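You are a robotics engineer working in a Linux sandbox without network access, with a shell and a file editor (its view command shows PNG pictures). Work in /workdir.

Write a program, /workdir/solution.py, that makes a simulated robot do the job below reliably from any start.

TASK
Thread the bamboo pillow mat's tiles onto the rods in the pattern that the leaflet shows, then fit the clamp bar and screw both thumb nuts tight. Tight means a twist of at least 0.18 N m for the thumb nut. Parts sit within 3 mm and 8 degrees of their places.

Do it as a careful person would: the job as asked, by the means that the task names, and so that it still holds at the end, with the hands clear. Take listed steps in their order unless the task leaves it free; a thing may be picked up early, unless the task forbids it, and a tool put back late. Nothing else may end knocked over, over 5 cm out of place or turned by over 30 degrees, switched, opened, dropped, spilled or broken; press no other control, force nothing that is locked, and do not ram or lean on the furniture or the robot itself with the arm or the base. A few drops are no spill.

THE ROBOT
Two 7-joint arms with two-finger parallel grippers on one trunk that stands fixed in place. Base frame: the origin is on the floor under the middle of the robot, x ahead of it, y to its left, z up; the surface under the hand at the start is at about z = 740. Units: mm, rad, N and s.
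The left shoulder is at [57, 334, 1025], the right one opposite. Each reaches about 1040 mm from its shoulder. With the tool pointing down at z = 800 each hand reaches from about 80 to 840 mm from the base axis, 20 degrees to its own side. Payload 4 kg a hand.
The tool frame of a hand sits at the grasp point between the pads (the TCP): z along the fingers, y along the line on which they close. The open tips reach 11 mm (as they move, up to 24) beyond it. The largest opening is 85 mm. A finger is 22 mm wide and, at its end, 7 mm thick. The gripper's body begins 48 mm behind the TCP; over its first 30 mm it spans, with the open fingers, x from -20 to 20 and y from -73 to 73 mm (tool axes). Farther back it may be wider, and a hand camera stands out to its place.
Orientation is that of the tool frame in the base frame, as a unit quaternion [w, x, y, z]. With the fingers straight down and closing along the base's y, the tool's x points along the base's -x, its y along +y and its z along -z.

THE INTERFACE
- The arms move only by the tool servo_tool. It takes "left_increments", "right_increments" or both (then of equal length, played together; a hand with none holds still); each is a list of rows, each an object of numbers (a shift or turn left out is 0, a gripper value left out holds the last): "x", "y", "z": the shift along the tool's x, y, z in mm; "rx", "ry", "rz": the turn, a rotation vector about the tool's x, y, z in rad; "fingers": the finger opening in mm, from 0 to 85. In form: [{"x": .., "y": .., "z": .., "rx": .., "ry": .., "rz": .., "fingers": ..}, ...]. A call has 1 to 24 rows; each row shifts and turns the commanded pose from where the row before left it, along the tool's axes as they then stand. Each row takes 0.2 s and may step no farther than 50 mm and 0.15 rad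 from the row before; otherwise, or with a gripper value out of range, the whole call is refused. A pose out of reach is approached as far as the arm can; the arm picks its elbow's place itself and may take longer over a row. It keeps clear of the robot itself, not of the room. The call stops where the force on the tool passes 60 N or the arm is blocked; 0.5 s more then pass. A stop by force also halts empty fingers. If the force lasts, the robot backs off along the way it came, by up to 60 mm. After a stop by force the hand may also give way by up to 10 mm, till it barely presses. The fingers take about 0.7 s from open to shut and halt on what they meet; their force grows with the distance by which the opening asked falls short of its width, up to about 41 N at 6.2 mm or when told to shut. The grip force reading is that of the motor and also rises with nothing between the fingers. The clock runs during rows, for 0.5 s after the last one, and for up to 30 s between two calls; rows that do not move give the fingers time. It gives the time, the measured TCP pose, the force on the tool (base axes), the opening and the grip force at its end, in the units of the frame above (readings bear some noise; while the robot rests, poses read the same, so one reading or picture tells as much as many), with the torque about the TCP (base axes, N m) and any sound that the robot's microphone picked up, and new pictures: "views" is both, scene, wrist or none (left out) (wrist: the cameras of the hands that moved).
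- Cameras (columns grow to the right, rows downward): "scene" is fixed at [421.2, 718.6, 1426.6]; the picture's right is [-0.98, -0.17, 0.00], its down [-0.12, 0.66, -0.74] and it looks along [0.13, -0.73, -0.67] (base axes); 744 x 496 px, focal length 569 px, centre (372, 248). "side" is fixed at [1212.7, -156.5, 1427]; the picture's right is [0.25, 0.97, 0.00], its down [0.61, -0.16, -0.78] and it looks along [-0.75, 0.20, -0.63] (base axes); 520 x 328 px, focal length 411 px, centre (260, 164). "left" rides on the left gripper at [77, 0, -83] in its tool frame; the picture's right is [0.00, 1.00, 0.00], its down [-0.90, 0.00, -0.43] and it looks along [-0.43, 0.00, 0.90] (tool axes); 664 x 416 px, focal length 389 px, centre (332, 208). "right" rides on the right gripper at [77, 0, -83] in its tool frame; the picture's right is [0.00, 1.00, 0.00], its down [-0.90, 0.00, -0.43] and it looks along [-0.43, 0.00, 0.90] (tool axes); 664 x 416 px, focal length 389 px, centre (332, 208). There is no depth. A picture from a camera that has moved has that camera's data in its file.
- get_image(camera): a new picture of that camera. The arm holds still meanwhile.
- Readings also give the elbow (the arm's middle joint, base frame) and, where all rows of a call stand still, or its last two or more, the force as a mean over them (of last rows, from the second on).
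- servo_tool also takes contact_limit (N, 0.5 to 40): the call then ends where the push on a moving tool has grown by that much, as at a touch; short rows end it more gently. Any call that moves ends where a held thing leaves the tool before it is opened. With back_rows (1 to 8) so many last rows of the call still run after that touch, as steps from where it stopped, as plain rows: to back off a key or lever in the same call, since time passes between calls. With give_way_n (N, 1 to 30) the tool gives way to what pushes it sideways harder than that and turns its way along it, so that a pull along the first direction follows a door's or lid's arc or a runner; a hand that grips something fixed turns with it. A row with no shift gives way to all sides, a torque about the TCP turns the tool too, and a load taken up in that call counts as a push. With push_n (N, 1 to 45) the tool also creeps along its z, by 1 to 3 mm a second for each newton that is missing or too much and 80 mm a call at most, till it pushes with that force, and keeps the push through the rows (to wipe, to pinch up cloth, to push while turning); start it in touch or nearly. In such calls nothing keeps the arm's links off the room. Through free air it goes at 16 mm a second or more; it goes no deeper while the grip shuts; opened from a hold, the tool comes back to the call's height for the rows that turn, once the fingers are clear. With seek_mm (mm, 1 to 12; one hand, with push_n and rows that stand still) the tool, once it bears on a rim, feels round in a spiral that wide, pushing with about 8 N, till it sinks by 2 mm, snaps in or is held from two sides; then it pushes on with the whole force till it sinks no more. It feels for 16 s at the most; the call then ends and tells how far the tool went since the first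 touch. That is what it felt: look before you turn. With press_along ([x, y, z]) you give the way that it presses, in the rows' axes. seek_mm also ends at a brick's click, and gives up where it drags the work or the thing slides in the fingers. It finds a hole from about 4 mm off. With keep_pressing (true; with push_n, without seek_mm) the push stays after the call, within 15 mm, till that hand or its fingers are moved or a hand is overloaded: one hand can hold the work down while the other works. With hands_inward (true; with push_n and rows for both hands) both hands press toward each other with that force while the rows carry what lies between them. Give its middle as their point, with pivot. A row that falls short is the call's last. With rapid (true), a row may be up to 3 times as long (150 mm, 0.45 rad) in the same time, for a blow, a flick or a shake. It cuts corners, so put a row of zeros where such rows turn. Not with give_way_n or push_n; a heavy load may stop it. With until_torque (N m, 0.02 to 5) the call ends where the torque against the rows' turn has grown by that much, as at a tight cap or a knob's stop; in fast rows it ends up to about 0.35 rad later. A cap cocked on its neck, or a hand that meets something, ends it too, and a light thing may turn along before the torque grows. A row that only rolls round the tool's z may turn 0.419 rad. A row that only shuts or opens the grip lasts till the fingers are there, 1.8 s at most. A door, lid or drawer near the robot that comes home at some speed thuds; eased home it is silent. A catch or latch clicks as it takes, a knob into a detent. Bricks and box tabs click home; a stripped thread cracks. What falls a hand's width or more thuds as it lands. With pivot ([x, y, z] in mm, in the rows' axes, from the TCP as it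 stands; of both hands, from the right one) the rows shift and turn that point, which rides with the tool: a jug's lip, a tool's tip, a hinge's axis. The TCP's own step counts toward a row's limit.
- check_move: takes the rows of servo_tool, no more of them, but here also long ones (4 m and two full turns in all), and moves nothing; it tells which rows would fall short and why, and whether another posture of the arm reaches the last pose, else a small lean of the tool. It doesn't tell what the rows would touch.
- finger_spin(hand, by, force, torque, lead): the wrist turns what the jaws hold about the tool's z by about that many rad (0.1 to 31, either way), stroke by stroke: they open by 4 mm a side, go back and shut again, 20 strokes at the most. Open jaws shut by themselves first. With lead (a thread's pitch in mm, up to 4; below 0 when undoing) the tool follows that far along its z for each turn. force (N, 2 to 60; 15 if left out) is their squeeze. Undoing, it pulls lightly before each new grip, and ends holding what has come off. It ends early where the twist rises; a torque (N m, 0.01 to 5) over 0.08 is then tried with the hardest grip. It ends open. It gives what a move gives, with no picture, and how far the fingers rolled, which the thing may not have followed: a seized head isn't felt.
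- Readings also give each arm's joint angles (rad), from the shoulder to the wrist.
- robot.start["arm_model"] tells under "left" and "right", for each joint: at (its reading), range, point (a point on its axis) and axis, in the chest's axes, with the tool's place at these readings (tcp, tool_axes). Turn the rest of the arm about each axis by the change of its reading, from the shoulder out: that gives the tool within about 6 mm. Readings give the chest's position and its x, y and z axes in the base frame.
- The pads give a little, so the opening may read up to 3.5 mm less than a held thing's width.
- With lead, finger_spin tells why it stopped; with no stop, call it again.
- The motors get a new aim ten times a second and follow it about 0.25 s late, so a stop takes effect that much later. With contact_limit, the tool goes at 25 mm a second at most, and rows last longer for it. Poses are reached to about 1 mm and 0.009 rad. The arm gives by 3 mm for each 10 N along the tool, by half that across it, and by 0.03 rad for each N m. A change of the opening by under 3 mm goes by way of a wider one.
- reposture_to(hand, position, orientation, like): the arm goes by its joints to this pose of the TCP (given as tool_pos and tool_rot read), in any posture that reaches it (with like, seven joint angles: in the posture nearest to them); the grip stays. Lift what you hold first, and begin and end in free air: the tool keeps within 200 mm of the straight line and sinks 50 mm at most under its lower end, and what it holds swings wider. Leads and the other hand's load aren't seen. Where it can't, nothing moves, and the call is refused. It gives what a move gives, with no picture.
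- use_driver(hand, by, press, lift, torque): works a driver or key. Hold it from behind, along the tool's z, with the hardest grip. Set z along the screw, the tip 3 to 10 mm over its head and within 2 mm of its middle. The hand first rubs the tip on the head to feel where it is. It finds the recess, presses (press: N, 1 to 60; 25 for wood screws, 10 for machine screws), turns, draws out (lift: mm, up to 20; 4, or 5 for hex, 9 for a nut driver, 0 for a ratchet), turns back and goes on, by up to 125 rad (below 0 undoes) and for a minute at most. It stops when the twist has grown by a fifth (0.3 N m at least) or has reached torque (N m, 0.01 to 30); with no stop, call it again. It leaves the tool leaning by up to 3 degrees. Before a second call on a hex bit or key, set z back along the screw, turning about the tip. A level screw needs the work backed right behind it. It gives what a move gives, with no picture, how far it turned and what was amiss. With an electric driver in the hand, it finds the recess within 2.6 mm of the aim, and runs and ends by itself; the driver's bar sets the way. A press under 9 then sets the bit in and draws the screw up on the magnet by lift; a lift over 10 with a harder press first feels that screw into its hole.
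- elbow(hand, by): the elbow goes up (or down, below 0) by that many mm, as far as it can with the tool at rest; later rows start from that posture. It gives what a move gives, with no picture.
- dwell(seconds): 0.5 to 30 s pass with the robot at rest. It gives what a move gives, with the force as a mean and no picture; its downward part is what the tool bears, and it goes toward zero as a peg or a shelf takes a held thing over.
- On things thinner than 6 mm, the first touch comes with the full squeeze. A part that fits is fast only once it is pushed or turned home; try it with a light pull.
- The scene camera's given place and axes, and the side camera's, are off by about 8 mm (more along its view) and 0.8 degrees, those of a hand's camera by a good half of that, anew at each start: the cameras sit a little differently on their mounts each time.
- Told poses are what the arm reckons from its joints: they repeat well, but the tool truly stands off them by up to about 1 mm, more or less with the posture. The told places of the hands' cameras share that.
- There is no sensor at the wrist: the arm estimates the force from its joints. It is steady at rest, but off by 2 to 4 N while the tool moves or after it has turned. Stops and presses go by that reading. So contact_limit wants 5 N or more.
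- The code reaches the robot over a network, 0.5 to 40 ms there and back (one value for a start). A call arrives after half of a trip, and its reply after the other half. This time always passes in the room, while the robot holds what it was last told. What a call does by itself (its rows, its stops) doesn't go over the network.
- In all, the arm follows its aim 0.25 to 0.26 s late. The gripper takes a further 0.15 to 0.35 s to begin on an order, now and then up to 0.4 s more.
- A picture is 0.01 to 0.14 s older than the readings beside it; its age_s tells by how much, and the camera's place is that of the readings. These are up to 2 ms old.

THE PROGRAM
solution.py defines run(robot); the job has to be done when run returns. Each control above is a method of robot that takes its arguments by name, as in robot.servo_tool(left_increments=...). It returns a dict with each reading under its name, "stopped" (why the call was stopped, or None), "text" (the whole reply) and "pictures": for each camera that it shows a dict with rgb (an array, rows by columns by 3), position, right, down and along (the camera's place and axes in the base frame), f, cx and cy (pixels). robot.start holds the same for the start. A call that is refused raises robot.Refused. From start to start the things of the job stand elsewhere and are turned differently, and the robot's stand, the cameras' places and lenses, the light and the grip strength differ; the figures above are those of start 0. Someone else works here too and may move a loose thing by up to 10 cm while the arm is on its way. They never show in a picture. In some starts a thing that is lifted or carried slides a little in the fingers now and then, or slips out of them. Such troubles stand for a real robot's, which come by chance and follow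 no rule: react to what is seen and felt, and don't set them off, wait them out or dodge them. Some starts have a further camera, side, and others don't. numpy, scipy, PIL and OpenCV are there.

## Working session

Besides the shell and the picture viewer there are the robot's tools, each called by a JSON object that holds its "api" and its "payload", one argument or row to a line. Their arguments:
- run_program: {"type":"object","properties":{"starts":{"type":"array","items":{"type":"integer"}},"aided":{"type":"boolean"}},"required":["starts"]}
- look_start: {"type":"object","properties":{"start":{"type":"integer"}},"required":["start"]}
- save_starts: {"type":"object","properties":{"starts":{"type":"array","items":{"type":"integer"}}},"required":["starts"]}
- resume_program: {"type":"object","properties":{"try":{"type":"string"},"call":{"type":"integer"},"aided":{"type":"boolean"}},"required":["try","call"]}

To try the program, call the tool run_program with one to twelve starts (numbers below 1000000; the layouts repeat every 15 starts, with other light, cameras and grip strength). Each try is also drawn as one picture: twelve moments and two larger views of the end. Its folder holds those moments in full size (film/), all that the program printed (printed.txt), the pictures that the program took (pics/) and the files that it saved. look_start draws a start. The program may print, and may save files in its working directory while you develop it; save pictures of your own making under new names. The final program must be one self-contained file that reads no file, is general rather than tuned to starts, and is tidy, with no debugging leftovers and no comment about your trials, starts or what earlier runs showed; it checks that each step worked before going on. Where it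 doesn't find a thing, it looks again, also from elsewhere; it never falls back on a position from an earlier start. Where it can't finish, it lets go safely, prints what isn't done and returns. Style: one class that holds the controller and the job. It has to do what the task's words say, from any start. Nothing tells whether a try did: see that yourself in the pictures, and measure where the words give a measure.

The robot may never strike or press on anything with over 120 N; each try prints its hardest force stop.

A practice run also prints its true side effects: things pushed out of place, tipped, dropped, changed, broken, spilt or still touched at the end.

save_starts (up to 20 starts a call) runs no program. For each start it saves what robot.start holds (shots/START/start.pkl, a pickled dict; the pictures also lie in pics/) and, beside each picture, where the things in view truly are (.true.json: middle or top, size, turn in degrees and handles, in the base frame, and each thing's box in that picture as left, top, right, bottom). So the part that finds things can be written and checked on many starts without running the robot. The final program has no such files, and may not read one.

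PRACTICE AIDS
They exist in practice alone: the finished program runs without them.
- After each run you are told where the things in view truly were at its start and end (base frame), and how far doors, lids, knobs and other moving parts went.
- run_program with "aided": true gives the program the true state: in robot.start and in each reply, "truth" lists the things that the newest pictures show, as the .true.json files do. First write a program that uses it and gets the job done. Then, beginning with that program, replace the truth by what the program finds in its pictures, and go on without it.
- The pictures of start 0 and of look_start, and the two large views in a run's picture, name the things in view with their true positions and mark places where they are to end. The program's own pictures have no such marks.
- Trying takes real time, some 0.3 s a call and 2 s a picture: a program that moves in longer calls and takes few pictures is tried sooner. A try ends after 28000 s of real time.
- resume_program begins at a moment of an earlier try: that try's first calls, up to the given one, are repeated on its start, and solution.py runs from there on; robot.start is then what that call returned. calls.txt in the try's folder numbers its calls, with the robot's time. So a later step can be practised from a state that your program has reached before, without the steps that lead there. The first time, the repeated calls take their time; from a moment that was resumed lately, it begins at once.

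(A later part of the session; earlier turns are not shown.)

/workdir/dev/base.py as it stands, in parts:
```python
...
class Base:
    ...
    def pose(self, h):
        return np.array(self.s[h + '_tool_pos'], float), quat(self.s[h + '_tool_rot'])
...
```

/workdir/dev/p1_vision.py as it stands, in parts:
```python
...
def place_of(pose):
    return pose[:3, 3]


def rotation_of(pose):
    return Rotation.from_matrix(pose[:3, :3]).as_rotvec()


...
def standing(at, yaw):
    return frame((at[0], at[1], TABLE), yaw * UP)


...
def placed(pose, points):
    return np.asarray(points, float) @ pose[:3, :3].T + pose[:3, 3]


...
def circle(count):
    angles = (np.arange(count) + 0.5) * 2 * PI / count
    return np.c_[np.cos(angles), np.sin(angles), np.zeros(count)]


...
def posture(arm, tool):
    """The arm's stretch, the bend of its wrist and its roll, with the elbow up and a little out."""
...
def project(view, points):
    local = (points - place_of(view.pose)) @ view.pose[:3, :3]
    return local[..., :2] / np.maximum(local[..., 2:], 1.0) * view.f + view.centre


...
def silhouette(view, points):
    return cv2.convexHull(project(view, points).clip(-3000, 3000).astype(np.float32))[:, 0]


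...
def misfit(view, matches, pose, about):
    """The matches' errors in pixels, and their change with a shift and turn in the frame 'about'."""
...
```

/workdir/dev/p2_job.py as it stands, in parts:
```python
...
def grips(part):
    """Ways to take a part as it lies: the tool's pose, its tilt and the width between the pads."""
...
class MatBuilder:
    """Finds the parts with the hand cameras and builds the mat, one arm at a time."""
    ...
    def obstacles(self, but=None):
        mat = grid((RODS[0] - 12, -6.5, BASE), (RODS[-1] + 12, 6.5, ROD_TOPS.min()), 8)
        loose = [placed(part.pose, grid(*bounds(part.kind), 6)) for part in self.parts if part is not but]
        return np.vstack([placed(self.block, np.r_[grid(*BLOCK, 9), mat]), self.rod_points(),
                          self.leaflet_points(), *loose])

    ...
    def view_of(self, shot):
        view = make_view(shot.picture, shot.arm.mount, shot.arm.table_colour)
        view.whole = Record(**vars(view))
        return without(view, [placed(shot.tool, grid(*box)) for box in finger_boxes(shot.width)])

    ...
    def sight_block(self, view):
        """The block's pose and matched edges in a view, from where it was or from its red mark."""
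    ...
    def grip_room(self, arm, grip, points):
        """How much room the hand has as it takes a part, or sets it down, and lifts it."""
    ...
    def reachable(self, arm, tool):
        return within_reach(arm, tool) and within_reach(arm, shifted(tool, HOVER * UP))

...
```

```bash
cd /workdir; cut -c1-200 runs/007_start4/log.txt | grep -v 'plan ->' | head -75; echo; cut -c1-260 runs/007_start6/log.txt
```

```text
[31] mount left [ 1.   0.3 -1.1] [ 0.9  3.  -2.1] table [-7.4 -5.3]
[31] mount right [-1.9  0.3 13.4] [ 4.1  7.5 -4.6] table [-8.8 -4.5]
[31] block <548.8 45.8 740.0 y-90.1> leaflet <768.7 19.8 740.0 y-1.9>
[31] parts 19 bar<638.2 67.8 740.1 y96.0>1.9 dark<590.4 -167.1 738.7 y35.1>1.8 dark<527.5 271.3 739.0 y52.9>1.8 dark<468.1 377.6 739.5 y-74.4>1.6 dark<661.7 -267.3 738.4 y-121.2>1.8 dark<833.8 290.0 7
[31]   search f [548.8  45.8 740. ] -> True 
[31] == install green:tile 4 of row 1 t 45.0 real 54
[38]   load True score [np.float64(0.77)] 0.77 moved [-0.5  0.3  1. ] [-1.  6. -0.] y 0.3 w 13.3
[38]   block True 0.83 215 moved [0.1 0.5 0.5] <549.2 45.6 740.5 y-90.0>
[43] == install light:tile 1 of row 1 t 75.7 real 94
[50]   load True score [np.float64(0.78)] 0.78 moved [ 0.7 -0.5 -0.9] [ 0. -0. -1.] y 0.5 w 12.9
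[50]   block True 0.95 211 moved [ 0.2 -0.5  0.4] <548.7 45.4 740.9 y-90.1>
[55] == install dark:tile 2 of row 1 t 104.2 real 131
[62]   load True score [np.float64(0.81)] 0.81 moved [-0.1 -0.9  0.3] [-4.  2. -1.] y 0.9 w 12.9
[62]   block True 0.98 219 moved [-0.3  0.  -0. ] <548.7 45.7 740.9 y-90.1>
[66]    off left <429.3 58.4 945.5 y-89.8> [-0.1 -0.6  1.7] [-0.1  0.3  3.9] [0.188, 0.539, -0.682, 1.607, 0.368, 1.122, 0.607]
[68]    off left <470.2 58.7 945.3 y-89.9> [ 0.8 -0.2  1.5] [-1.5  4.5  2.4] [0.185, 0.609, -0.66, 1.485, 0.387, 1.176, 0.663]
[71] == install light:tile 3 of row 1 t 133.2 real 170
[78]   load True score [np.float64(0.79)] 0.79 moved [ 0.9 -0.6 -1.1] [-1. -7. -2.] y 0.6 w 12.9
[78]   block True 0.9 183 moved [-0.3  0.1 -0.2] <548.9 46.1 740.7 y-90.1>
[82]    off left <429.7 8.5 945.8 y-89.8> [0.3 0.7 2.1] [ 0.2 -0.7  1.7] [0.305, 0.618, -0.693, 1.484, 0.415, 1.194, 0.506]
[83] == install green:tile 1 of row 2 t 161.1 real 204
[84]    off left <680.3 406.5 945.7 y26.2> [0.4 0.4 2.1] [1.5 2.4 1.7] [-0.185, 0.855, -0.161, 0.874, 0.124, 1.421, -0.396]
[90]   load True score [np.float64(0.79)] 0.79 moved [ 0.1 -0.3 -0.6] [ 4. -1.  1.] y 0.3 w 12.9
[90]   block True 0.92 233 moved [-0.8 -0.  -0.7] <548.9 46.9 740.1 y-90.0>
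[94]    off left <429.4 125.9 946.2 y-90.0> [0.1 0.9 2.5] [1.4 2.7 1.2] [-0.002, 0.478, -0.731, 1.716, 0.353, 1.091, 0.73]
[96]    off left <469.2 125.7 945.3 y-90.0> [-0.1  0.7  1.6] [1.4 5.5 1.2] [0.009, 0.552, -0.703, 1.597, 0.379, 1.143, 0.77]
[98]    off left <668.6 125.2 945.2 y-90.0> [-0.7  0.3  1.5] [1.4 2.7 1.2] [0.141, 0.967, -0.585, 0.744, 0.471, 1.531, 1.044]
[99] == install dark:tile 2 of row 2 t 192.9 real 243
[100]    off left <526.5 269.2 946.2 y52.7> [-0.8 -0.3  2.6] [-0.9 -2.7 -0.3] [0.079, 0.473, -0.072, 1.576, 0.037, 1.093, -1.079]
[106]    off left <548.7 86.6 963.3 y-89.8> [-0.2  0.7  2.3] [0.3 0.  3.1] [0.119, 0.721, -0.679, 1.23, 0.44, 1.335, 0.794]
[107]   load True score [np.float64(0.8)] 0.8 moved [ 0.1 -0.4 -1.2] [0. 1. 1.] y 0.4 w 12.9
[107]   block True 0.99 179 moved [1.  0.1 0.5] <548.9 45.8 740.5 y-90.1>
[111]    off left <428.6 86.2 946.7 y-90.2> [-0.8  1.   3.1] [-0.5 -1.5 -0.4] [0.098, 0.518, -0.731, 1.655, 0.379, 1.115, 0.642]
[112] == install dark:tile 3 of row 2 t 224.3 real 281
[113]    off left <319.2 439.9 1063.4 y-128.3> [-0.8 -0.1  3.4] [ 3.5 -2.7  2.3] [-1.044, -0.056, -0.595, 1.847, -0.03, 1.339, 2.695]
[120]   load True score [np.float64(0.67)] 0.67 moved [-0.3  0.5  0.1] [-3.  5. -3.] y -0.5 w 12.9
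[120]   block True 0.97 161 moved [-0.2 -0.2  0.7] <548.5 46.0 740.7 y-90.1>
[121]    STOPPED servo_tool stopped in row 24 (right hand): the force on the tool changed by as much as was asked; the commanded pose now lies on the row's line, as far along as the tool got
[121]    touch <549.1 33.1 873.5 y90.1> goal <549.1 33.1 844.5 y90.1> F [1.1, -0.5, -2.3] w 12.9
[123]    off right <428.1 32.9 945.9 y90.2> [-1.  -0.3  2.2] [ 0.3 -0.1  1.4] [0.668, 0.581, -0.176, 1.398, 0.099, 1.169, 0.719]
[124] == install light:tile 4 of row 2 t 253.6 real 315
[131]   load True score [np.float64(0.8)] 0.8 moved [-0.2  0.5 -1. ] [ 0. -2.  2.] y -0.6 w 13.3
[131]   block True 0.98 139 moved [0.2 0.1 0.4] <548.6 45.8 741.0 y-90.0>
[136] == install green:tile 4 of row 3 t 279.3 real 346
[137]    off right <484.5 -159.9 945.1 y25.2> [ 0.3 -0.4  1.5] [-3.9 -0.9  0.3] [0.48, 0.445, 0.145, 1.627, -0.066, 1.077, 0.122]
[143]   load True score [np.float64(0.76)] 0.76 moved [ 0.1  0.7 -0.7] [  3. -11.   1.] y -0.7 w 13.3
[143]   block True 0.95 154 moved [ 0.8  0.2 -0.3] <548.8 45.0 740.7 y-90.1>
[147]    off right <429.7 -32.4 945.4 y90.0> [0.4 0.  1.6] [ 0.  -4.1  2.1] [0.586, 0.49, -0.148, 1.557, 0.093, 1.105, 0.812]
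[148] == install light:tile 1 of row 3 t 305.3 real 375
[149]    off right <539.7 -262.3 945.3 y-33.9> [ 1.4 -0.   1.7] [ 1.3 -2.5 -1.2] [0.408, 0.517, 0.421, 1.541, -0.225, 1.131, -0.531]
[155]   load True score [np.float64(0.71)] 0.71 moved [ 0.2  0.5 -0. ] [ -2. -10.  -3.] y -0.5 w 13.3
[155]   block True 0.96 143 moved [-0.3  0.3  0.1] <549.1 45.3 740.8 y-89.8>
[160] == install dark:tile 2 of row 3 t 335.7 real 411
[167]   load True score [np.float64(0.74)] 0.74 moved [ 0.3  0.9 -0.1] [ 6. -2.  2.] y -0.9 w 12.9
[167]   block True 0.96 149 moved [-0.6 -0.6  0.1] <548.5 45.8 740.9 y-90.1>
[172] == install light:tile 3 of row 3 t 362.2 real 442
[180]   load True score [np.float64(0.79)] 0.79 moved [ 0.3  0.3 -0. ] [ 2. -6. -1.] y -0.3 w 12.9
[180]   block True 1.0 117 moved [-0.2  0.3  0. ] <548.8 46.1 740.9 y-90.0>
[184]    off right <429.4 5.4 944.2 y90.0> [ 0.3 -1.7  0.5] [-1.5 -2.3 -0.3] [0.668, 0.543, -0.113, 1.466, 0.073, 1.141, 0.775]
[185] == install green:tile 1 of row 4 t 388.6 real 476
[192]   load True score [np.float64(0.76)] 0.76 moved [0.6 0.3 0.1] [-3. -9. -1.] y -0.3 w 12.9
[192]   block True 0.97 151 moved [ 0.8 -0.  -0.4] <548.8 45.3 740.5 y-90.0>
[195]    off right <428.8 121.5 944.1 y89.8> [-0.5 -1.7  0.3] [-5.5 -4.4 -3.5] [0.838, 0.745, -0.106, 1.093, 0.084, 1.321, 0.63]
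[196] == install light:tile 2 of row 4 t 411.9 real 502
[203]    off left <549.1 86.4 963.2 y-90.1> [0.1 1.5 1.7] [ 3.  -4.7  0.4] [0.161, 0.696, -0.585, 1.237, 0.38, 1.312, 0.84]
[204]   load True score [np.float64(0.78)] 0.78 moved [ 0.6 -0.8 -1.5] [-1. -5. -1.] y 0.8 w 12.9
[204]   block True 1.0 117 moved [-0.1 -0.4 -0.1] <548.5 46.0 740.4 y-90.1>
[207]    off left <428.8 86.5 945.4 y-90.1> [-0.5  0.9  1.7] [ 1.2 -3.7 -0.6] [0.169, 0.49, -0.616, 1.658, 0.319, 1.094, 0.693]
[208] == install light:tile 3 of row 4 t 439.2 real 535
[209]    off left <668.0 254.2 946.0 y72.3> [-0.2  1.5  2.4] [ 5.6 -0.9  3.6] [0.19, 0.806, 0.154, 0.96, -0.108, 1.382, -1.325]
[215]    off left <548.5 34.1 962.4 y-90.0> [-0.1  1.1  1. ] [-1.  -1.5  1.4] [0.293, 0.747, -0.525, 1.122, 0.354, 1.36, 0.798]
[216]   load True score [np.float64(0.78)] 0.78 moved [-1.8 -0.7 -1.8] [ 1. -1. -2.] y 0.6 w 12.9
[216]   block True 0.99 108 moved [ 0.1  0.3 -0.2] <548.8 45.8 740.2 y-90.1>
[219]    off left <428.9 32.5 945.4 y-90.0> [-0.7  1.3  1.7] [-3.  -3.7 -0.6] [0.321, 0.545, -0.555, 1.552, 0.304, 1.131, 0.63]
[220] == install dark:tile 4 of row 4 t 468.2 real 574

[22]    extra servo_tool {'left hand out of reach, approached as far as the arm can': 'row 2 (row 2: joint 1 at its end (1 is at the shoulder); short by 2.0 mm and 0.07 rad)'}
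[22]    off left <661.4 107.0 981.4 y-173.1> [-23.9  -4.4  -2.8] [  388.8   -65.  -2616.5] [3.058, -1.147, 1.548, 0.97, 1.344, 1.744, 2.11]
[23]    extra servo_tool {'left hand out of reach, approached as far as the arm can': 'row 1 (row 1: joint 1 at its end (1 is at the shoulder); short by 1.0 mm and 0.105 rad)'}
[23]    off left <662.3 107.1 981.9 y-171.6> [-23.   -4.3  -2.3] [  387.2   -59.3 -2590.8] [3.061, -1.133, 1.583, 0.963, 1.318, 1.728, 2.093]
[24]    extra servo_tool {'left hand out of reach, approached as far as the arm can': 'row 1 (row 1: joint 1 at its end (1 is at the shoulder); short by 1.0 mm and 0.105 rad)'}
[24]    off left <662.7 109.3 982.1 y-169.8> [-22.6  -2.1  -2.1] [  379.4   -54.9 -2561.6] [3.063, -1.133, 1.587, 0.953, 1.314, 1.735, 2.072]
[24]   go L <685.3 111.4 984.2 y-21.8> None -> False 
[25]    extra servo_tool {'left hand out of reach, approached as far as the arm can': 'row 1 (row 1: joint 1 at its end (1 is at the shoulder); short by 3.0 mm and 0.07 rad)'}
[26]    off left <660.3 122.3 981.4 y-122.5> [-16.2  72.6   3.7] [  520.7    89.5 -3065. ] [2.847, -1.157, 1.471, 1.178, 1.25, 1.545, 1.183]
[27]    extra servo_tool {'left hand out of reach, approached as far as the arm can': 'row 12 (row 12: joint 1 at its end (1 is at the shoulder); short by 4.0 mm and 0.052 rad)'}
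[28]    off left <668.2 89.4 979.7 y-36.0> [-8.3 39.7  2. ] [  124.5   151.  -1610.5] [3.06, -1.07, 1.702, 1.059, 1.267, 1.578, -0.347]
[29]    extra servo_tool {'left hand out of reach, approached as far as the arm can': 'row 1 (row 1: joint 1 at its end (1 is at the shoulder); short by 3.0 mm and 0.087 rad)'}
[29]    off left <669.4 89.6 979.7 y-33.9> [-7.1 39.9  2. ] [  117.    145.9 -1574.1] [3.058, -1.087, 1.665, 1.058, 1.302, 1.599, -0.391]
[29]   go L <676.5 49.7 977.7 y58.5> None -> False 
[29] mount left [ 4.7 24.9 -9.2] [ 53.3 -25.    3.9] table [-7. -5.]
[29] mount right [-3.5  6.2  7.4] [6.  7.6 3.1] table [-10.5  -0.8]
[29] block <726.0 103.6 740.0 y162.8> leaflet <878.4 64.6 740.0 y1.9>
[29] parts 20 bar<445.2 108.3 740.6 y141.9>1.9 dark<764.9 254.3 740.0 y-172.5>1.9 dark<796.3 -75.8 740.9 y-90.7>1.9 dark<682.7 233.5 742.6 y140.3>1.6 dark<496.9 223.0 739.6 y22.2>1.9 dark<596.2 4.1 740.0 y-170.4>1.9 green<628.8 216.4 741.0 y167.2>1.6 green<608
[29]   search f [726.  103.6 740. ] -> True 
[29] == install green:tile 4 of row 1 t 42.5 real 50
[29]   plan -> {part={kind=green pose=<628.8 216.4 741.0 y167.2> score=1.64 misses=0} tool=<628.8 216.5 781.0 y-12.8> tilt=0 width=12.90 arm=L spot=None cost=0.01} 
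[35]   search f [628.8 216.5 781. ] -> True 
[35]   pick -> False 
[35]   plan -> {part={kind=green pose=<628.9 212.8 740.4 y163.7> score=1.60 misses=0} tool=<628.9 212.8 780.4 y-16.3> tilt=0 width=12.90 arm=L spot=None cost=0.01} 
[42]   load True score [np.float64(0.54)] 0.86 moved [-3.   2.3  7.5] [-2. 54.  2.] y 2.4 w 13.3
[42]   block True 0.82 239 moved [4.5 1.  0.9] <721.3 103.9 740.9 y162.7>
[43]    extra servo_tool {'left hand out of reach, approached as far as the arm can': 'row 1 (row 1: joint 1 at its end (1 is at the shoulder); short by 6.0 mm and 0.035 rad)'}
[43]    off left <649.6 127.7 958.9 y-17.2> [ 3.2 -2.   4.4] [-12.7 -39.5   3.1] [3.058, -1.18, 1.6, 0.866, 1.241, 1.81, -0.515]
[44]    extra servo_tool {'left hand out of reach, approached as far as the arm can': 'row 1 (row 1: joint 1 at its end (1 is at the shoulder); short by 5.0 mm and 0.035 rad)'}
[44]    off left <649.3 127.5 958.4 y-17.2> [ 2.9 -2.2  3.9] [-12.7 -39.5   3.1] [3.058, -1.169, 1.628, 0.869, 1.216, 1.796, -0.51]
[45]    extra servo_tool {'left hand out of reach, approached as far as the arm can': 'row 1 (row 1: joint 1 at its end (1 is at the shoulder); short by 4.0 mm and 0.035 rad)'}
[45]    off left <649.2 128.9 958.4 y-17.3> [ 2.8 -0.8  3.9] [-17.1 -28.8   3.3] [3.058, -1.171, 1.627, 0.859, 1.213, 1.803, -0.503]
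[45]   go L <646.4 129.7 954.5 y-17.4> None -> False 
[46]    extra servo_tool {'left hand out of reach, approached as far as the arm can': 'row 1 (row 1: joint 1 at its end (1 is at the shoulder); short by 4.0 mm and 0.035 rad)'}
[46]    off left <648.0 129.8 957.2 y-17.2> [1.6 0.1 2.7] [ -6.6 -26.3   3. ] [3.061, -1.171, 1.632, 0.86, 1.215, 1.806, -0.504]
[47]   load True score [np.float64(0.83)] 0.83 moved [ 0.1  0.4 -0.3] [-1. -0.  1.] y 2.8 w 13.3
[47]   block True 0.78 213 moved [-0.3  0.3  1. ] <721.6 103.6 741.8 y162.7>
[48]    STOPPED servo_tool stopped in row 7 (left hand): the force on the tool changed by as much as was asked; the commanded pose now lies on the row's line, as far along as the tool got
[48]    touch <649.0 130.4 941.9 y-17.2> goal <646.9 129.8 859.7 y-17.5> F [0.4, 0.1, 1.5] w 13.3
[49]    off left <648.1 130.3 953.4 y-17.3> [ 1.2  0.5 -2.3] [ -8.5 -17.8   4. ] [3.06, -1.178, 1.635, 0.855, 1.208, 1.806, -0.499]
[50]   load True score [np.float64(0.83)] 0.83 moved [-0.1 -0.3  0.1] [-0. -1.  2.] y 2.5 w 13.3
[50]   block True 0.82 202 moved [-0.5 -0.3  1.1] <722.1 103.8 743.0 y162.7>
[51]    STOPPED servo_tool stopped in row 6 (left hand): the force on the tool changed by as much as was asked; the commanded pose now lies on the row's line, as far along as the tool got
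[51]    touch <648.5 131.6 942.0 y-16.8> goal <647.3 129.7 860.7 y-17.6> F [-1.1, 0.0, 2.3] w 13.3
[52]    extra servo_tool {'left hand out of reach, approached as far as the arm can': 'row 2 (row 2: joint 1 at its end (1 is at the shoulder); short by 4.0 mm and 0.017 rad)'}
[52]    off left <648.1 132.0 954.1 y-16.8> [ 0.8  2.3 -2.6] [ -7.6 -15.1  13.9] [3.058, -1.159, 1.684, 0.853, 1.164, 1.787, -0.494]
[53]    extra servo_tool {'left hand out of reach, approached as far as the arm can': 'row 1 (row 1: joint 1 at its end (1 is at the shoulder); short by 3.0 mm and 0.017 rad)'}
[53]    off left <648.2 132.4 953.7 y-16.9> [ 0.9  2.7 -3. ] [-10.6  -8.6  12. ] [3.06, -1.176, 1.644, 0.841, 1.197, 1.81, -0.494]
[54]    extra servo_tool {'left hand out of reach, approached as far as the arm can': 'row 1 (row 1: joint 1 at its end (1 is at the shoulder); short by 4.0 mm and 0.017 rad)'}
[54]    off left <647.6 131.8 954.1 y-16.8> [ 0.3  2.1 -2.6] [-10.6  -8.6  14. ] [3.06, -1.183, 1.621, 0.845, 1.216, 1.82, -0.503]
[55]   load True score [np.float64(0.87)] 0.87 moved [ 0.1  0.1 -0.2] [ 0. -0.  2.] y 2.6 w 13.3
[55]   block True 0.84 193 moved [0.2 0.  1.1] <721.9 103.8 744.1 y162.7>
[56]    STOPPED servo_tool stopped in row 7 (left hand): the force on the tool changed by as much as was asked; the commanded pose now lies on the row's line, as far along as the tool got
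[56]    touch <646.0 130.1 942.1 y-17.7> goal <646.0 130.1 862.0 y-17.7> F [-0.4, -1.4, 1.0] w 13.3
[57]    extra servo_tool {'left hand out of reach, approached as far as the arm can': 'row 2 (row 2: joint 1 at its end (1 is at the shoulder); short by 5.0 mm and 0.0 rad)'}
[57]    off left <646.7 132.3 952.8 y-17.3> [-0.4  2.6 -5.2] [-4.7 -5.3  7. ] [3.063, -1.166, 1.677, 0.846, 1.171, 1.799, -0.485]
[58]    extra servo_tool {'left hand out of reach, approached as far as the arm can': 'row 2 (row 2: joint 1 at its end (1 is at the shoulder); short by 5.0 mm and 0.017 rad)'}
[58]    off left <646.7 132.3 954.9 y-17.3> [-0.4  2.6 -3.1] [-4.7 -5.3  7. ] [3.063, -1.162, 1.676, 0.843, 1.169, 1.803, -0.482]
[59]    off left <645.8 132.7 957.2 y-17.4> [-1.3  3.  -0.8] [-9.  -6.7  5.1] [3.061, -1.192, 1.583, 0.845, 1.248, 1.845, -0.501]
[60]   load True score [np.float64(0.88)] 0.88 moved [-0.3  0.1  0.2] [-1.  0.  1.] y 2.7 w 13.3
[60]   block True 0.84 194 moved [-0.4  0.1  0.2] <722.3 103.6 744.3 y162.5>
[61]    extra servo_tool {'left hand out of reach, approached as far as the arm can': 'row 1 (row 1: joint 1 at its end (1 is at the shoulder); short by 5.0 mm and 0.017 rad)'}
[63]    extra servo_tool {'heard': 'thud'}
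[64]    extra servo_tool {'left hand out of reach, approached as far as the arm can': 'row 1 (row 1: joint 1 at its end (1 is at the shoulder); short by 17.0 mm and 0.0 rad)'}
[64]    off left <646.1 133.9 961.8 y-17.4> [ -38.7 -110.3   17.6] [-8.2 -6.9 11. ] [3.063, -1.148, 1.684, 0.834, 1.155, 1.806, -0.473]
[69]    extra servo_tool {'left hand out of reach, approached as far as the arm can': 'row 3 (row 3: joint 1 at its end (1 is at the shoulder); short by 7.0 mm and 0.0 rad)'}
[69]    off left <650.7 137.2 944.4 y-17.9> [ 38.3 121.9   0.2] [ 0.3 -2.2  1. ] [3.061, -1.183, 1.672, 0.838, 1.19, 1.801, -0.463]
[70]    extra servo_tool {'left hand out of reach, approached as far as the arm can': 'row 1 (row 1: joint 1 at its end (1 is at the shoulder); short by 30.0 mm and 0.0 rad)'}
[70]    off left <649.8 134.7 944.4 y-18.0> [ 37.4 119.4   0.2] [-1.6 -1.9  0.7] [3.063, -1.183, 1.67, 0.838, 1.189, 1.801, -0.466]
[71]    extra servo_tool {'left hand out of reach, approached as far as the arm can': 'row 1 (row 1: joint 1 at its end (1 is at the shoulder); short by 40.0 mm and 0.0 rad)'}
[71]    off left <649.4 133.4 944.7 y-17.5> [ 37.  118.1   0.5] [-9.9 -4.6  9.1] [3.056, -1.182, 1.667, 0.852, 1.185, 1.791, -0.482]
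[71]   go L <612.4 15.3 944.2 y-18.0> None -> False 
[72]    extra servo_tool {'left hand out of reach, approached as far as the arm can': 'row 1 (row 1: joint 1 at its end (1 is at the shoulder); short by 33.0 mm and 0.017 rad)'}
[72]    off left <644.8 125.1 944.5 y-17.5> [20.3 71.6  0.3] [-17.4 -13.6   9.3] [3.056, -1.223, 1.543, 0.885, 1.286, 1.831, -0.538]
[73]    extra servo_tool {'left hand out of reach, approached as far as the arm can': 'row 1 (row 1: joint 1 at its end (1 is at the shoulder); short by 36.0 mm and 0.017 rad)'}
[73]    off left <645.3 124.2 944.5 y-17.5> [20.8 70.7  0.3] [-13.5 -14.2   9.1] [3.06, -1.201, 1.606, 0.878, 1.234, 1.803, -0.524]
[74]    extra servo_tool {'left hand out of reach, approached as far as the arm can': 'row 1 (row 1: joint 1 at its end (1 is at the shoulder); short by 36.0 mm and 0.017 rad)'}
[74]    off left <644.4 124.1 944.6 y-17.5> [19.9 70.6  0.4] [-17.7 -15.5   9.2] [3.056, -1.201, 1.602, 0.887, 1.232, 1.801, -0.529]
[74]   go L <624.5 53.5 944.2 y-18.0> None -> False 
[74]   seated L green:tile 4 of row 1 -> False 
[75]    off left <318.5 437.7 1061.4 y-128.2> [-1.5 -2.3  1.4] [-1.7  3.6  4.1] [1.822, -1.031, 0.836, 1.887, 0.757, 1.969, 1.286]
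[76] END ['tile 4 of row 1', 'tile 1 of row 1', 'tile 2 of row 1', 'tile 3 of row 1', 'tile 1 of row 2', 'tile 2 of row 2', 'tile 3 of row 2', 'tile 4 of row 2', 'tile 4 of row 3', 'tile 1 of row 3', 'tile 2 of row 3', 'tile 3 of row 3', 'tile 1 of row 4', 'ti
```

```bash
cd /workdir; cat > dev/lib.py <<'E'
import pickle,json,glob,sys,time
exec(open('/workdir/dev/p1_vision.py').read()+open('/workdir/dev/p2_job.py').read())
np.set_printoptions(suppress=True,precision=1,linewidth=170)
def rundir(r): return glob.glob(f'/workdir/runs/{r}*')[0] if not r.startswith('/') else r
def shots(r): return pickle.load(open(rundir(r)+'/shots.pkl','rb'))
def picture(r,n,name):
    b=f'{rundir(r)}/pics/{n:03d}_{name}';p=json.load(open(b+'.json'));p['rgb']=cv2.imread(b+'.png')[...,::-1].copy();return p
def job_of(e):
    j=MatBuilder.__new__(MatBuilder);vars(j).update(pickle.loads(e['state']))
    arm=[a for a in j.arms if a.name==e['name']][0];q=Rotation.from_matrix(e['tool'][:3,:3]).as_quat()
    j.readings={arm.name+'_tool_pos':place_of(e['tool']),arm.name+'_tool_rot':q[[3,0,1,2]],arm.name+'_width':e['width']}
    return j,arm
def shot_of(r,e,arm): return Record(arm=arm,picture=picture(r,e['n'],e['name']),tool=e['tool'],width=e['width'])
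def draw(v,fits=(),bodies=(),zoom=1,gamma=.75):
    im=(255*(v.rgb/255)**gamma*(0.7+0.3*v.clear[...,None])).astype(np.uint8);im=np.ascontiguousarray(cv2.resize(im,None,fx=zoom,fy=zoom,interpolation=cv2.INTER_CUBIC))
    for ff in fits:
        er=misfit(v,ff.matches,ff.pose,ff.pose)[0]
        for p,r,w in zip(project(v,placed(ff.pose,ff.matches.points)),er,ff.matches.weights):
            cv2.circle(im,tuple((((p+.5)*zoom-.5)*16).astype(int)),12,(0,255,0) if abs(r)<.9 and w>.2 else (255,0,0),-1,shift=4)
    for b in bodies: cv2.polylines(im,[(((silhouette(v,b)+.5)*zoom-.5)*16).astype(np.int32)],True,(255,0,255),shift=4)
    return im
def sheet(ims,cols,name='a'):
    ims=list(ims)
    while len(ims)%cols: ims.append(ims[0]*0)
    cv2.imwrite(f'/workdir/v/{name}.png',np.vstack([np.hstack(ims[i:i+cols]) for i in range(0,len(ims),cols)])[...,::-1])
E
cat > dev/t16.py <<'E'
exec(open('dev/lib.py').read())
print(open('runs/007_start4/pics/005_left.json').read() if glob.glob('runs/007_start4/pics/005_left.json') else glob.glob('runs/007_start4/pics/00*'))
for e in shots('007_start4')[:34]:
    j,arm=job_of(e);print(e['n'],e['tag'],e['name'][0],place_of(e['tool'])-place_of(arm.aim),end=' | ')
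print()
r='007_start6';S=shots(r);jf,_=job_of(S[-1]);ims=[]
for e in S:
    if e['n']>29:break
    j,arm=job_of(e);arm.table_colour=[a for a in jf.arms if a.name==arm.name][0].table_colour;j.block=jf.block
    v=j.view_of(shot_of(r,e,arm));f=j.sight_block(v)
    print(e['n'],e['name'],place_of(e['tool']),f and (round(f.score,2),len(f.matches.points),place_of(f.pose),1000*rotation_of(f.pose@inv(jf.block))))
    ims.append(draw(v,[f] if f else []))
sheet(ims,3)
E
python3 dev/t16.py; tail -22 runs/007_start4/log.txt | cut -c1-200
```

```text
['runs/007_start4/pics/000_scene.png', 'runs/007_start4/pics/000_left.json', 'runs/007_start4/pics/000_left.png', 'runs/007_start4/pics/003_left.json', 'runs/007_start4/pics/008_left.png', 'runs/007_start4/pics/006_left.json', 'runs/007_start4/pics/000_scene.json', 'runs/007_start4/pics/006_left.png', 'runs/007_start4/pics/008_left.json', 'runs/007_start4/pics/000_right.png', 'runs/007_start4/pics/000_side.json', 'runs/007_start4/pics/003_left.png', 'runs/007_start4/pics/000_right.json', 'runs/007_start4/pics/000_side.png']
3 shoot_at l [-0.2  0.2  0. ] | 5 shoot_at l [-0.3 -0.  -0.2] | 7 shoot_at l [ 0.4 -0.2  0.1] | 10 shoot_at r [0.1 0.2 0.2] | 12 shoot_at r [ 0.1 -0.1 -0.3] | 14 shoot_at r [ 0.5  0.5 -0. ] | 16 shoot_at r [-0.4  0.3 -0. ] | 18 shoot_at r [ 0.1 -0.5  0.4] | 20 shoot_at r [ 0.2 -0.4  0. ] | 22 shoot_at r [-0.1 -0.1  0.4] | 25 shoot_at l [ 0.3 -0.2 -0.4] | 27 shoot_at l [0.5 0.1 0.2] | 29 shoot_at l [ 0.2 -0.2  0.4] | 31 shoot_at l [-0.3  0.   0.4] | 34 pick l [ 0.2 -0.1 -0.2] | 38 line_up l [ 0.  -0.6 -0.2] | 43 seated l [-0.3  0.5  0.8] | 46 pick l [-0.4  0.6  0.7] | 50 line_up l [ 0.1 -0.3 -0.2] | 55 seated l [-0.7  0.   0. ] | 58 pick l [-0.2 -0.7 -0.1] | 62 line_up l [ 0.  -0.3  0.2] | 67 seated l [-0.1 -0.5  1.5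] | 69 seated l [ 0.7 -0.2  1.3] | 71 seated l [0.6 0.1 0.6] | 74 pick l [-0.  -0.4  0.7] | 78 line_up l [ 0.1 -0.6  1.1] | 83 seated l [0.3 0.7 1.8] | 86 pick l [0.3 0.3 1.8] | 90 line_up l [-0.1  0.4  0.7] | 95 seated l [0.1 0.8 2.2] | 97 seated l [-0.1  0.7  1.4] | 99 seated l [-0.7  0.2  1.3] | 102 pick l [-1.1 -0.1  2. ] | 
3 left [ 372.7  205.9 1043.2] None
[269]    off left <544.9 24.4 1026.7 y-101.7> [0.4 0.2 2.8] [-1.3  1.5 -6.8] [0.168, 0.866, -1.089, 0.942, 0.742, 1.667, 0.801]
[270]   find_block L -> None 
[271]    off left <549.5 -4.0 959.0 y-90.2> [-0.3  0.1  1.8] [-0.3  2.5  0. ] [-0.339, 1.038, -1.337, 1.482, 0.574, 0.866, 0.733]
[272]   load True score [np.float64(0.75)] 0.75 moved [-1.   0.   0.1] [-0. 32.  2.] y 0.6 w 12.9
[272]   block False 0.4 11 moved [ 0. -0.  0.] <549.2 45.7 740.0 y-90.1>
[273]    off left <527.5 46.6 1025.5 y178.6> [0.4 0.3 1.6] [ 4.  -2.1  2.5] [0.044, 0.944, -1.419, 1.077, 0.953, 1.744, 2.039]
[276]   find_block L -> None 
[277]    off left <549.9 -3.7 958.1 y-90.4> [0.4 0.2 1.5] [ 6.2  0.3 -0.5] [-0.36, 1.082, -1.391, 1.494, 0.634, 0.867, 0.705]
[278]   load True score [np.float64(0.74)] 0.74 moved [ 1.2 -0.1 -0.4] [ -0. -36.   1.] y 0.7 w 12.9
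[278]   block False 0.32 10 moved [0. 0. 0.] <548.9 45.8 740.0 y-90.1>
[279]    off left <527.3 47.1 1025.2 y178.4> [0.5 0.7 1.3] [ 6.  -0.1 -1.5] [0.044, 0.967, -1.461, 1.072, 0.988, 1.77, 2.03]
[282]   find_block L -> None 
[283]    off left <550.6 -3.2 958.6 y-90.5> [0.8 0.8 1. ] [-0.  -0.2 -0.9] [-0.347, 1.101, -1.433, 1.478, 0.707, 0.92, 0.644]
[284]   load True score [np.float64(0.71)] 0.71 moved [-0.1 -0.1  0.2] [-0.  8.  0.] y 0.8 w 12.9
[284]   block True 0.6 15 moved [-1.1  0.  -0.1] <549.0 47.0 739.9 y-90.3>
[289] == install bar:the clamp bar t 580.0 real 725
[289]   plan -> {part={kind=bar pose=<637.9 69.0 740.3 y-84.0> score=1.77 misses=0} tool=<637.9 69.0 766.7 y-84.0> tilt=0 width=17 arm=L spot=None cost=0.09} 
[296]   load True score [np.float64(0.48)] 0.48 moved [-0.1 -0.  -0.9] [ 0.  3. -1.] y 0.0 w 16.0
[296]   block True 1.0 94 moved [0.4 0.2 0.3] <549.3 46.6 740.2 y-90.1>
[299]    off left <429.6 47.8 945.1 y-90.2> [0.3 1.  1.7] [ 0.9  1.8 -2.1] [-0.012, 0.77, -1.192, 1.571, 0.728, 1.307, 0.293]
[301]    off left <321.0 440.6 1061.7 y-128.6> [1.  0.6 1.7] [-2.7 -3.5 -2.2] [-1.384, 0.908, -2.147, 1.84, 0.752, 1.82, 1.475]
[302] END ['the thumb nut by the red mark', 'the other thumb nut'] t 607.1 real 758Traceback (most recent call last):
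  File "/workdir/dev/t16.py", line 10, in <module>
    v=j.view_of(shot_of(r,e,arm));f=j.sight_block(v)
                ~~~~~~~^^^^^^^^^
  File "<string>", line 13, in shot_of
  File "<string>", line 7, in picture
FileNotFoundError: [Errno 2] No such file or directory: '/workdir/runs/007_start6/pics/005_left.json'
```

```bash
cd /workdir; head -12 runs/007_start4/calls.txt; ls runs/007_start4/pics | grep png | head -16 | tr '\n' ' '; echo; wc -l runs/007_start4/calls.txt; tail -2 runs/007_start4/calls.txt; ls runs/007_start4/pics | tail -2; cat runs/007_start4/pics/003_left.json; du -sh runs/*; df -h . | tail -1; sed -n '/install dark:tile 4 of row 4/,/\[269\]/p' runs/007_start4/log.txt | grep -v ' off ' | cut -c1-160
```

```text
1 2.4 s servo_tool
2 3.5 s servo_tool
3 3.5 s get_image
4 5.6 s servo_tool
5 5.6 s get_image
6 7.2 s servo_tool
7 7.2 s get_image
8 10.3 s servo_tool
9 12.3 s servo_tool
10 12.3 s get_image
11 14.4 s servo_tool
12 14.4 s get_image
000_left.png 000_right.png 000_scene.png 000_side.png 003_left.png 006_left.png 008_left.png 012_right.png 014_right.png 016_right.png 019_right.png 021_right.png 024_right.png 026_right.png 030_left.png 033_left.png 
302 runs/007_start4/calls.txt
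301 606.1 s servo_tool
302 607.1 s servo_tool
345_left.json
345_left.png
{"position": [296.0, 193.8, 1124.9], "right": [-0.1641, 0.9864, -0.0032], "down": [0.8894, 0.1495, 0.4321], "along": [0.4266, 0.0681, -0.9018], "f": 388.7, "cx": 332.0, "cy": 208.0, "age_s": 0.055}1.5M	runs/002_start4
23M	runs/003_start4
5.7M	runs/004_start4
62M	runs/005_start4
9.4M	runs/006_start4
38M	runs/007_start4
14M	runs/007_start6
/dev/vda        252G  1.7G   80G   2% /
[220] == install dark:tile 4 of row 4 t 468.2 real 574
[220]   plan -> None 
[220]   plan -> None 
[222]   plan -> None 
[224]   plan -> None 
[226]   plan -> None 
[229]   plan -> None 
[231]   plan -> None 
[234]   plan -> None 
[236]   plan -> None 
[238]   plan -> None 
[241]   plan -> None 
[243]   plan -> None 
[245]   plan -> None 
[248]   plan -> None 
[251]   plan -> None 
[254]   plan -> None 
[256]   plan -> None 
[258]   plan -> {part={kind=dark pose=<832.4 290.9 738.9 y-165.3> score=1.87 misses=0} tool=<818.3 287.2 774.0 y14.7> tilt=0.65 width=12.90 arm=L spot=None cost
[258]   plan -> {part={kind=dark pose=<832.4 290.9 738.9 y-165.3> score=1.87 misses=0} tool=<818.3 287.2 774.0 y14.7> tilt=0.65 width=12.90 arm=L spot=None cost
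[258]   search f [429.5  31.3 943.9] -> {part={kind=dark pose=<832.4 290.9 738.9 y-165.3> score=1.87 misses=0} tool=<818.3 287.2 774.0 y14.7> tilt=0.65 width=12
[258]   plan -> {part={kind=dark pose=<832.4 290.9 738.9 y-165.3> score=1.87 misses=0} tool=<818.3 287.2 774.0 y14.7> tilt=0.65 width=12.90 arm=L spot=None cost
[266]   load True score [np.float64(0.75)] 0.75 moved [-0.2 -0.6 -1.5] [ 0. 23.  4.] y 0.6 w 12.9
[266]   block False 0.48 13 moved [0. 0. 0.] <548.8 45.8 740.2 y-90.1>
```

```bash
cd /workdir; python3 - <<'E'
s=open('dev/lib.py').read()
s=s.replace("def shots(r): return pickle.load(open(rundir(r)+'/shots.pkl','rb'))","""def shots(r):
    S=pickle.load(open(rundir(r)+'/shots.pkl','rb'))
    N=sorted(int(f.split('/')[-1].split('_')[0]) for h in('left','right') for f in glob.glob(rundir(r)+f'/pics/*_{h}.png'))
    for e,k in zip(S[::-1],N[::-1]): e['k']=k
    return S""").replace("picture(r,e['n'],e['name'])","picture(r,e['k'],e['name'])")
open('dev/lib.py','w').write(s)
E
cat > dev/t16.py <<'E'
exec(open('dev/lib.py').read())
r='007_start6';S=shots(r);jf,_=job_of(S[-1]);ims=[]
for e in S:
    if e['n']>29:break
    j,arm=job_of(e);arm.table_colour=[a for a in jf.arms if a.name==arm.name][0].table_colour;j.block=standing((726,104),np.radians(163))
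    v=j.view_of(shot_of(r,e,arm));f=j.sight_block(v)
    print(e['n'],e['name'],place_of(e['tool']),place_of(arm.mount),f and (round(f.score,2),len(f.matches.points),place_of(f.pose),1000*rotation_of(f.pose@inv(j.block))))
    ims.append(draw(v,[f] if f else []))
sheet(ims,3)
j=MatBuilder.__new__(MatBuilder);vars(j).update(pickle.load(open('runs/007_start4/state220.pkl','rb')))
for p in j.parts:
    print(p.kind,place_of(p.pose),p.score)
    if p.kind=='dark':
        for g in grips(p):
            for arm in j.arms:
                if j.reachable(arm,g.tool):print('  ',arm.name,g.tilt,g.width,j.grip_room(arm,g,j.obstacles(p)),posture(arm,g.tool))
print(place_of(j.leaflet))
E
python3 dev/t16.py
```

```text
3 left [ 372.7  205.9 1043.2] [0. 0. 0.] None
5 left [ 594.1  203.  1042.7] [0. 0. 0.] (np.float64(0.63), 468, array([729.9, 109.1, 720.6]), array([ 12.2, -74.9,  15.2]))
7 left [ 721.5  171.2 1022.3] [0. 0. 0.] (np.float64(0.85), 262, array([732.6, 106.9, 719.9]), array([ -2.2, -36.5,  13.5]))
10 right [ 373.  -204.6 1043.2] [0. 0. 0.] (np.float64(0.77), 247, array([717.6, 103.3, 745.9]), array([-0.8, -2.2, -2.8]))
12 right [ 594.3 -202.2 1043.4] [0. 0. 0.] None
14 right [ 721.3 -170.3 1021.6] [0. 0. 0.] None
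16 right [628.1  78.3 971.9] [-6.  -4.7  1.8] (np.float64(0.85), 455, array([718.1,  96.4, 735.6]), array([-10. , -17.8,   0.3]))
18 right [659.4  66.1 977.4] [-6.  -4.7  1.8] (np.float64(0.76), 429, array([732.5, 114.4, 744.4]), array([ 4.2, -1.4, 13.1]))
21 left [660.4 103.2 981.5] [  3.7  10.6 -20.1] (np.float64(0.62), 310, array([719.2, 107.4, 738. ]), array([47. , 81.8, 10.1]))
nut [283.8 -28.7 739.9] 1.6344061784489816
nut [629.6 -89.1 739.8] 1.2064546705688954
bar [638.2  67.4 740.4] 1.5612477679875298
dark [833.8 290.  739.4] 1.7101994891849965
   left 0.35 12.9 0.0 namespace(stretch=np.float64(668.2351349927322), bend=np.float64(0.839868582108005), roll=np.float64(-0.5788435304169718), folded=np.False_)
   left 0.5 12.9 0.0 namespace(stretch=np.float64(624.8380742153038), bend=np.float64(0.5783348242637303), roll=np.float64(-0.8685538633641443), folded=np.False_)
   left 0.65 12.9 2.29798275303389 namespace(stretch=np.float64(585.7887257682672), bend=np.float64(0.42894942939050157), roll=np.float64(-1.4211921761772977), folded=np.False_)
   left -0.35 12.9 0.0 namespace(stretch=np.float64(668.2351349927324), bend=np.float64(0.8398685821080054), roll=np.float64(2.562749123172822), folded=np.False_)
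   left -0.55 12.9 1.923867245367319 namespace(stretch=np.float64(611.2490627156893), bend=np.float64(0.5120319901459356), roll=np.float64(2.1236290634467716), folded=np.False_)
[768.7  19.8 740. ]
```

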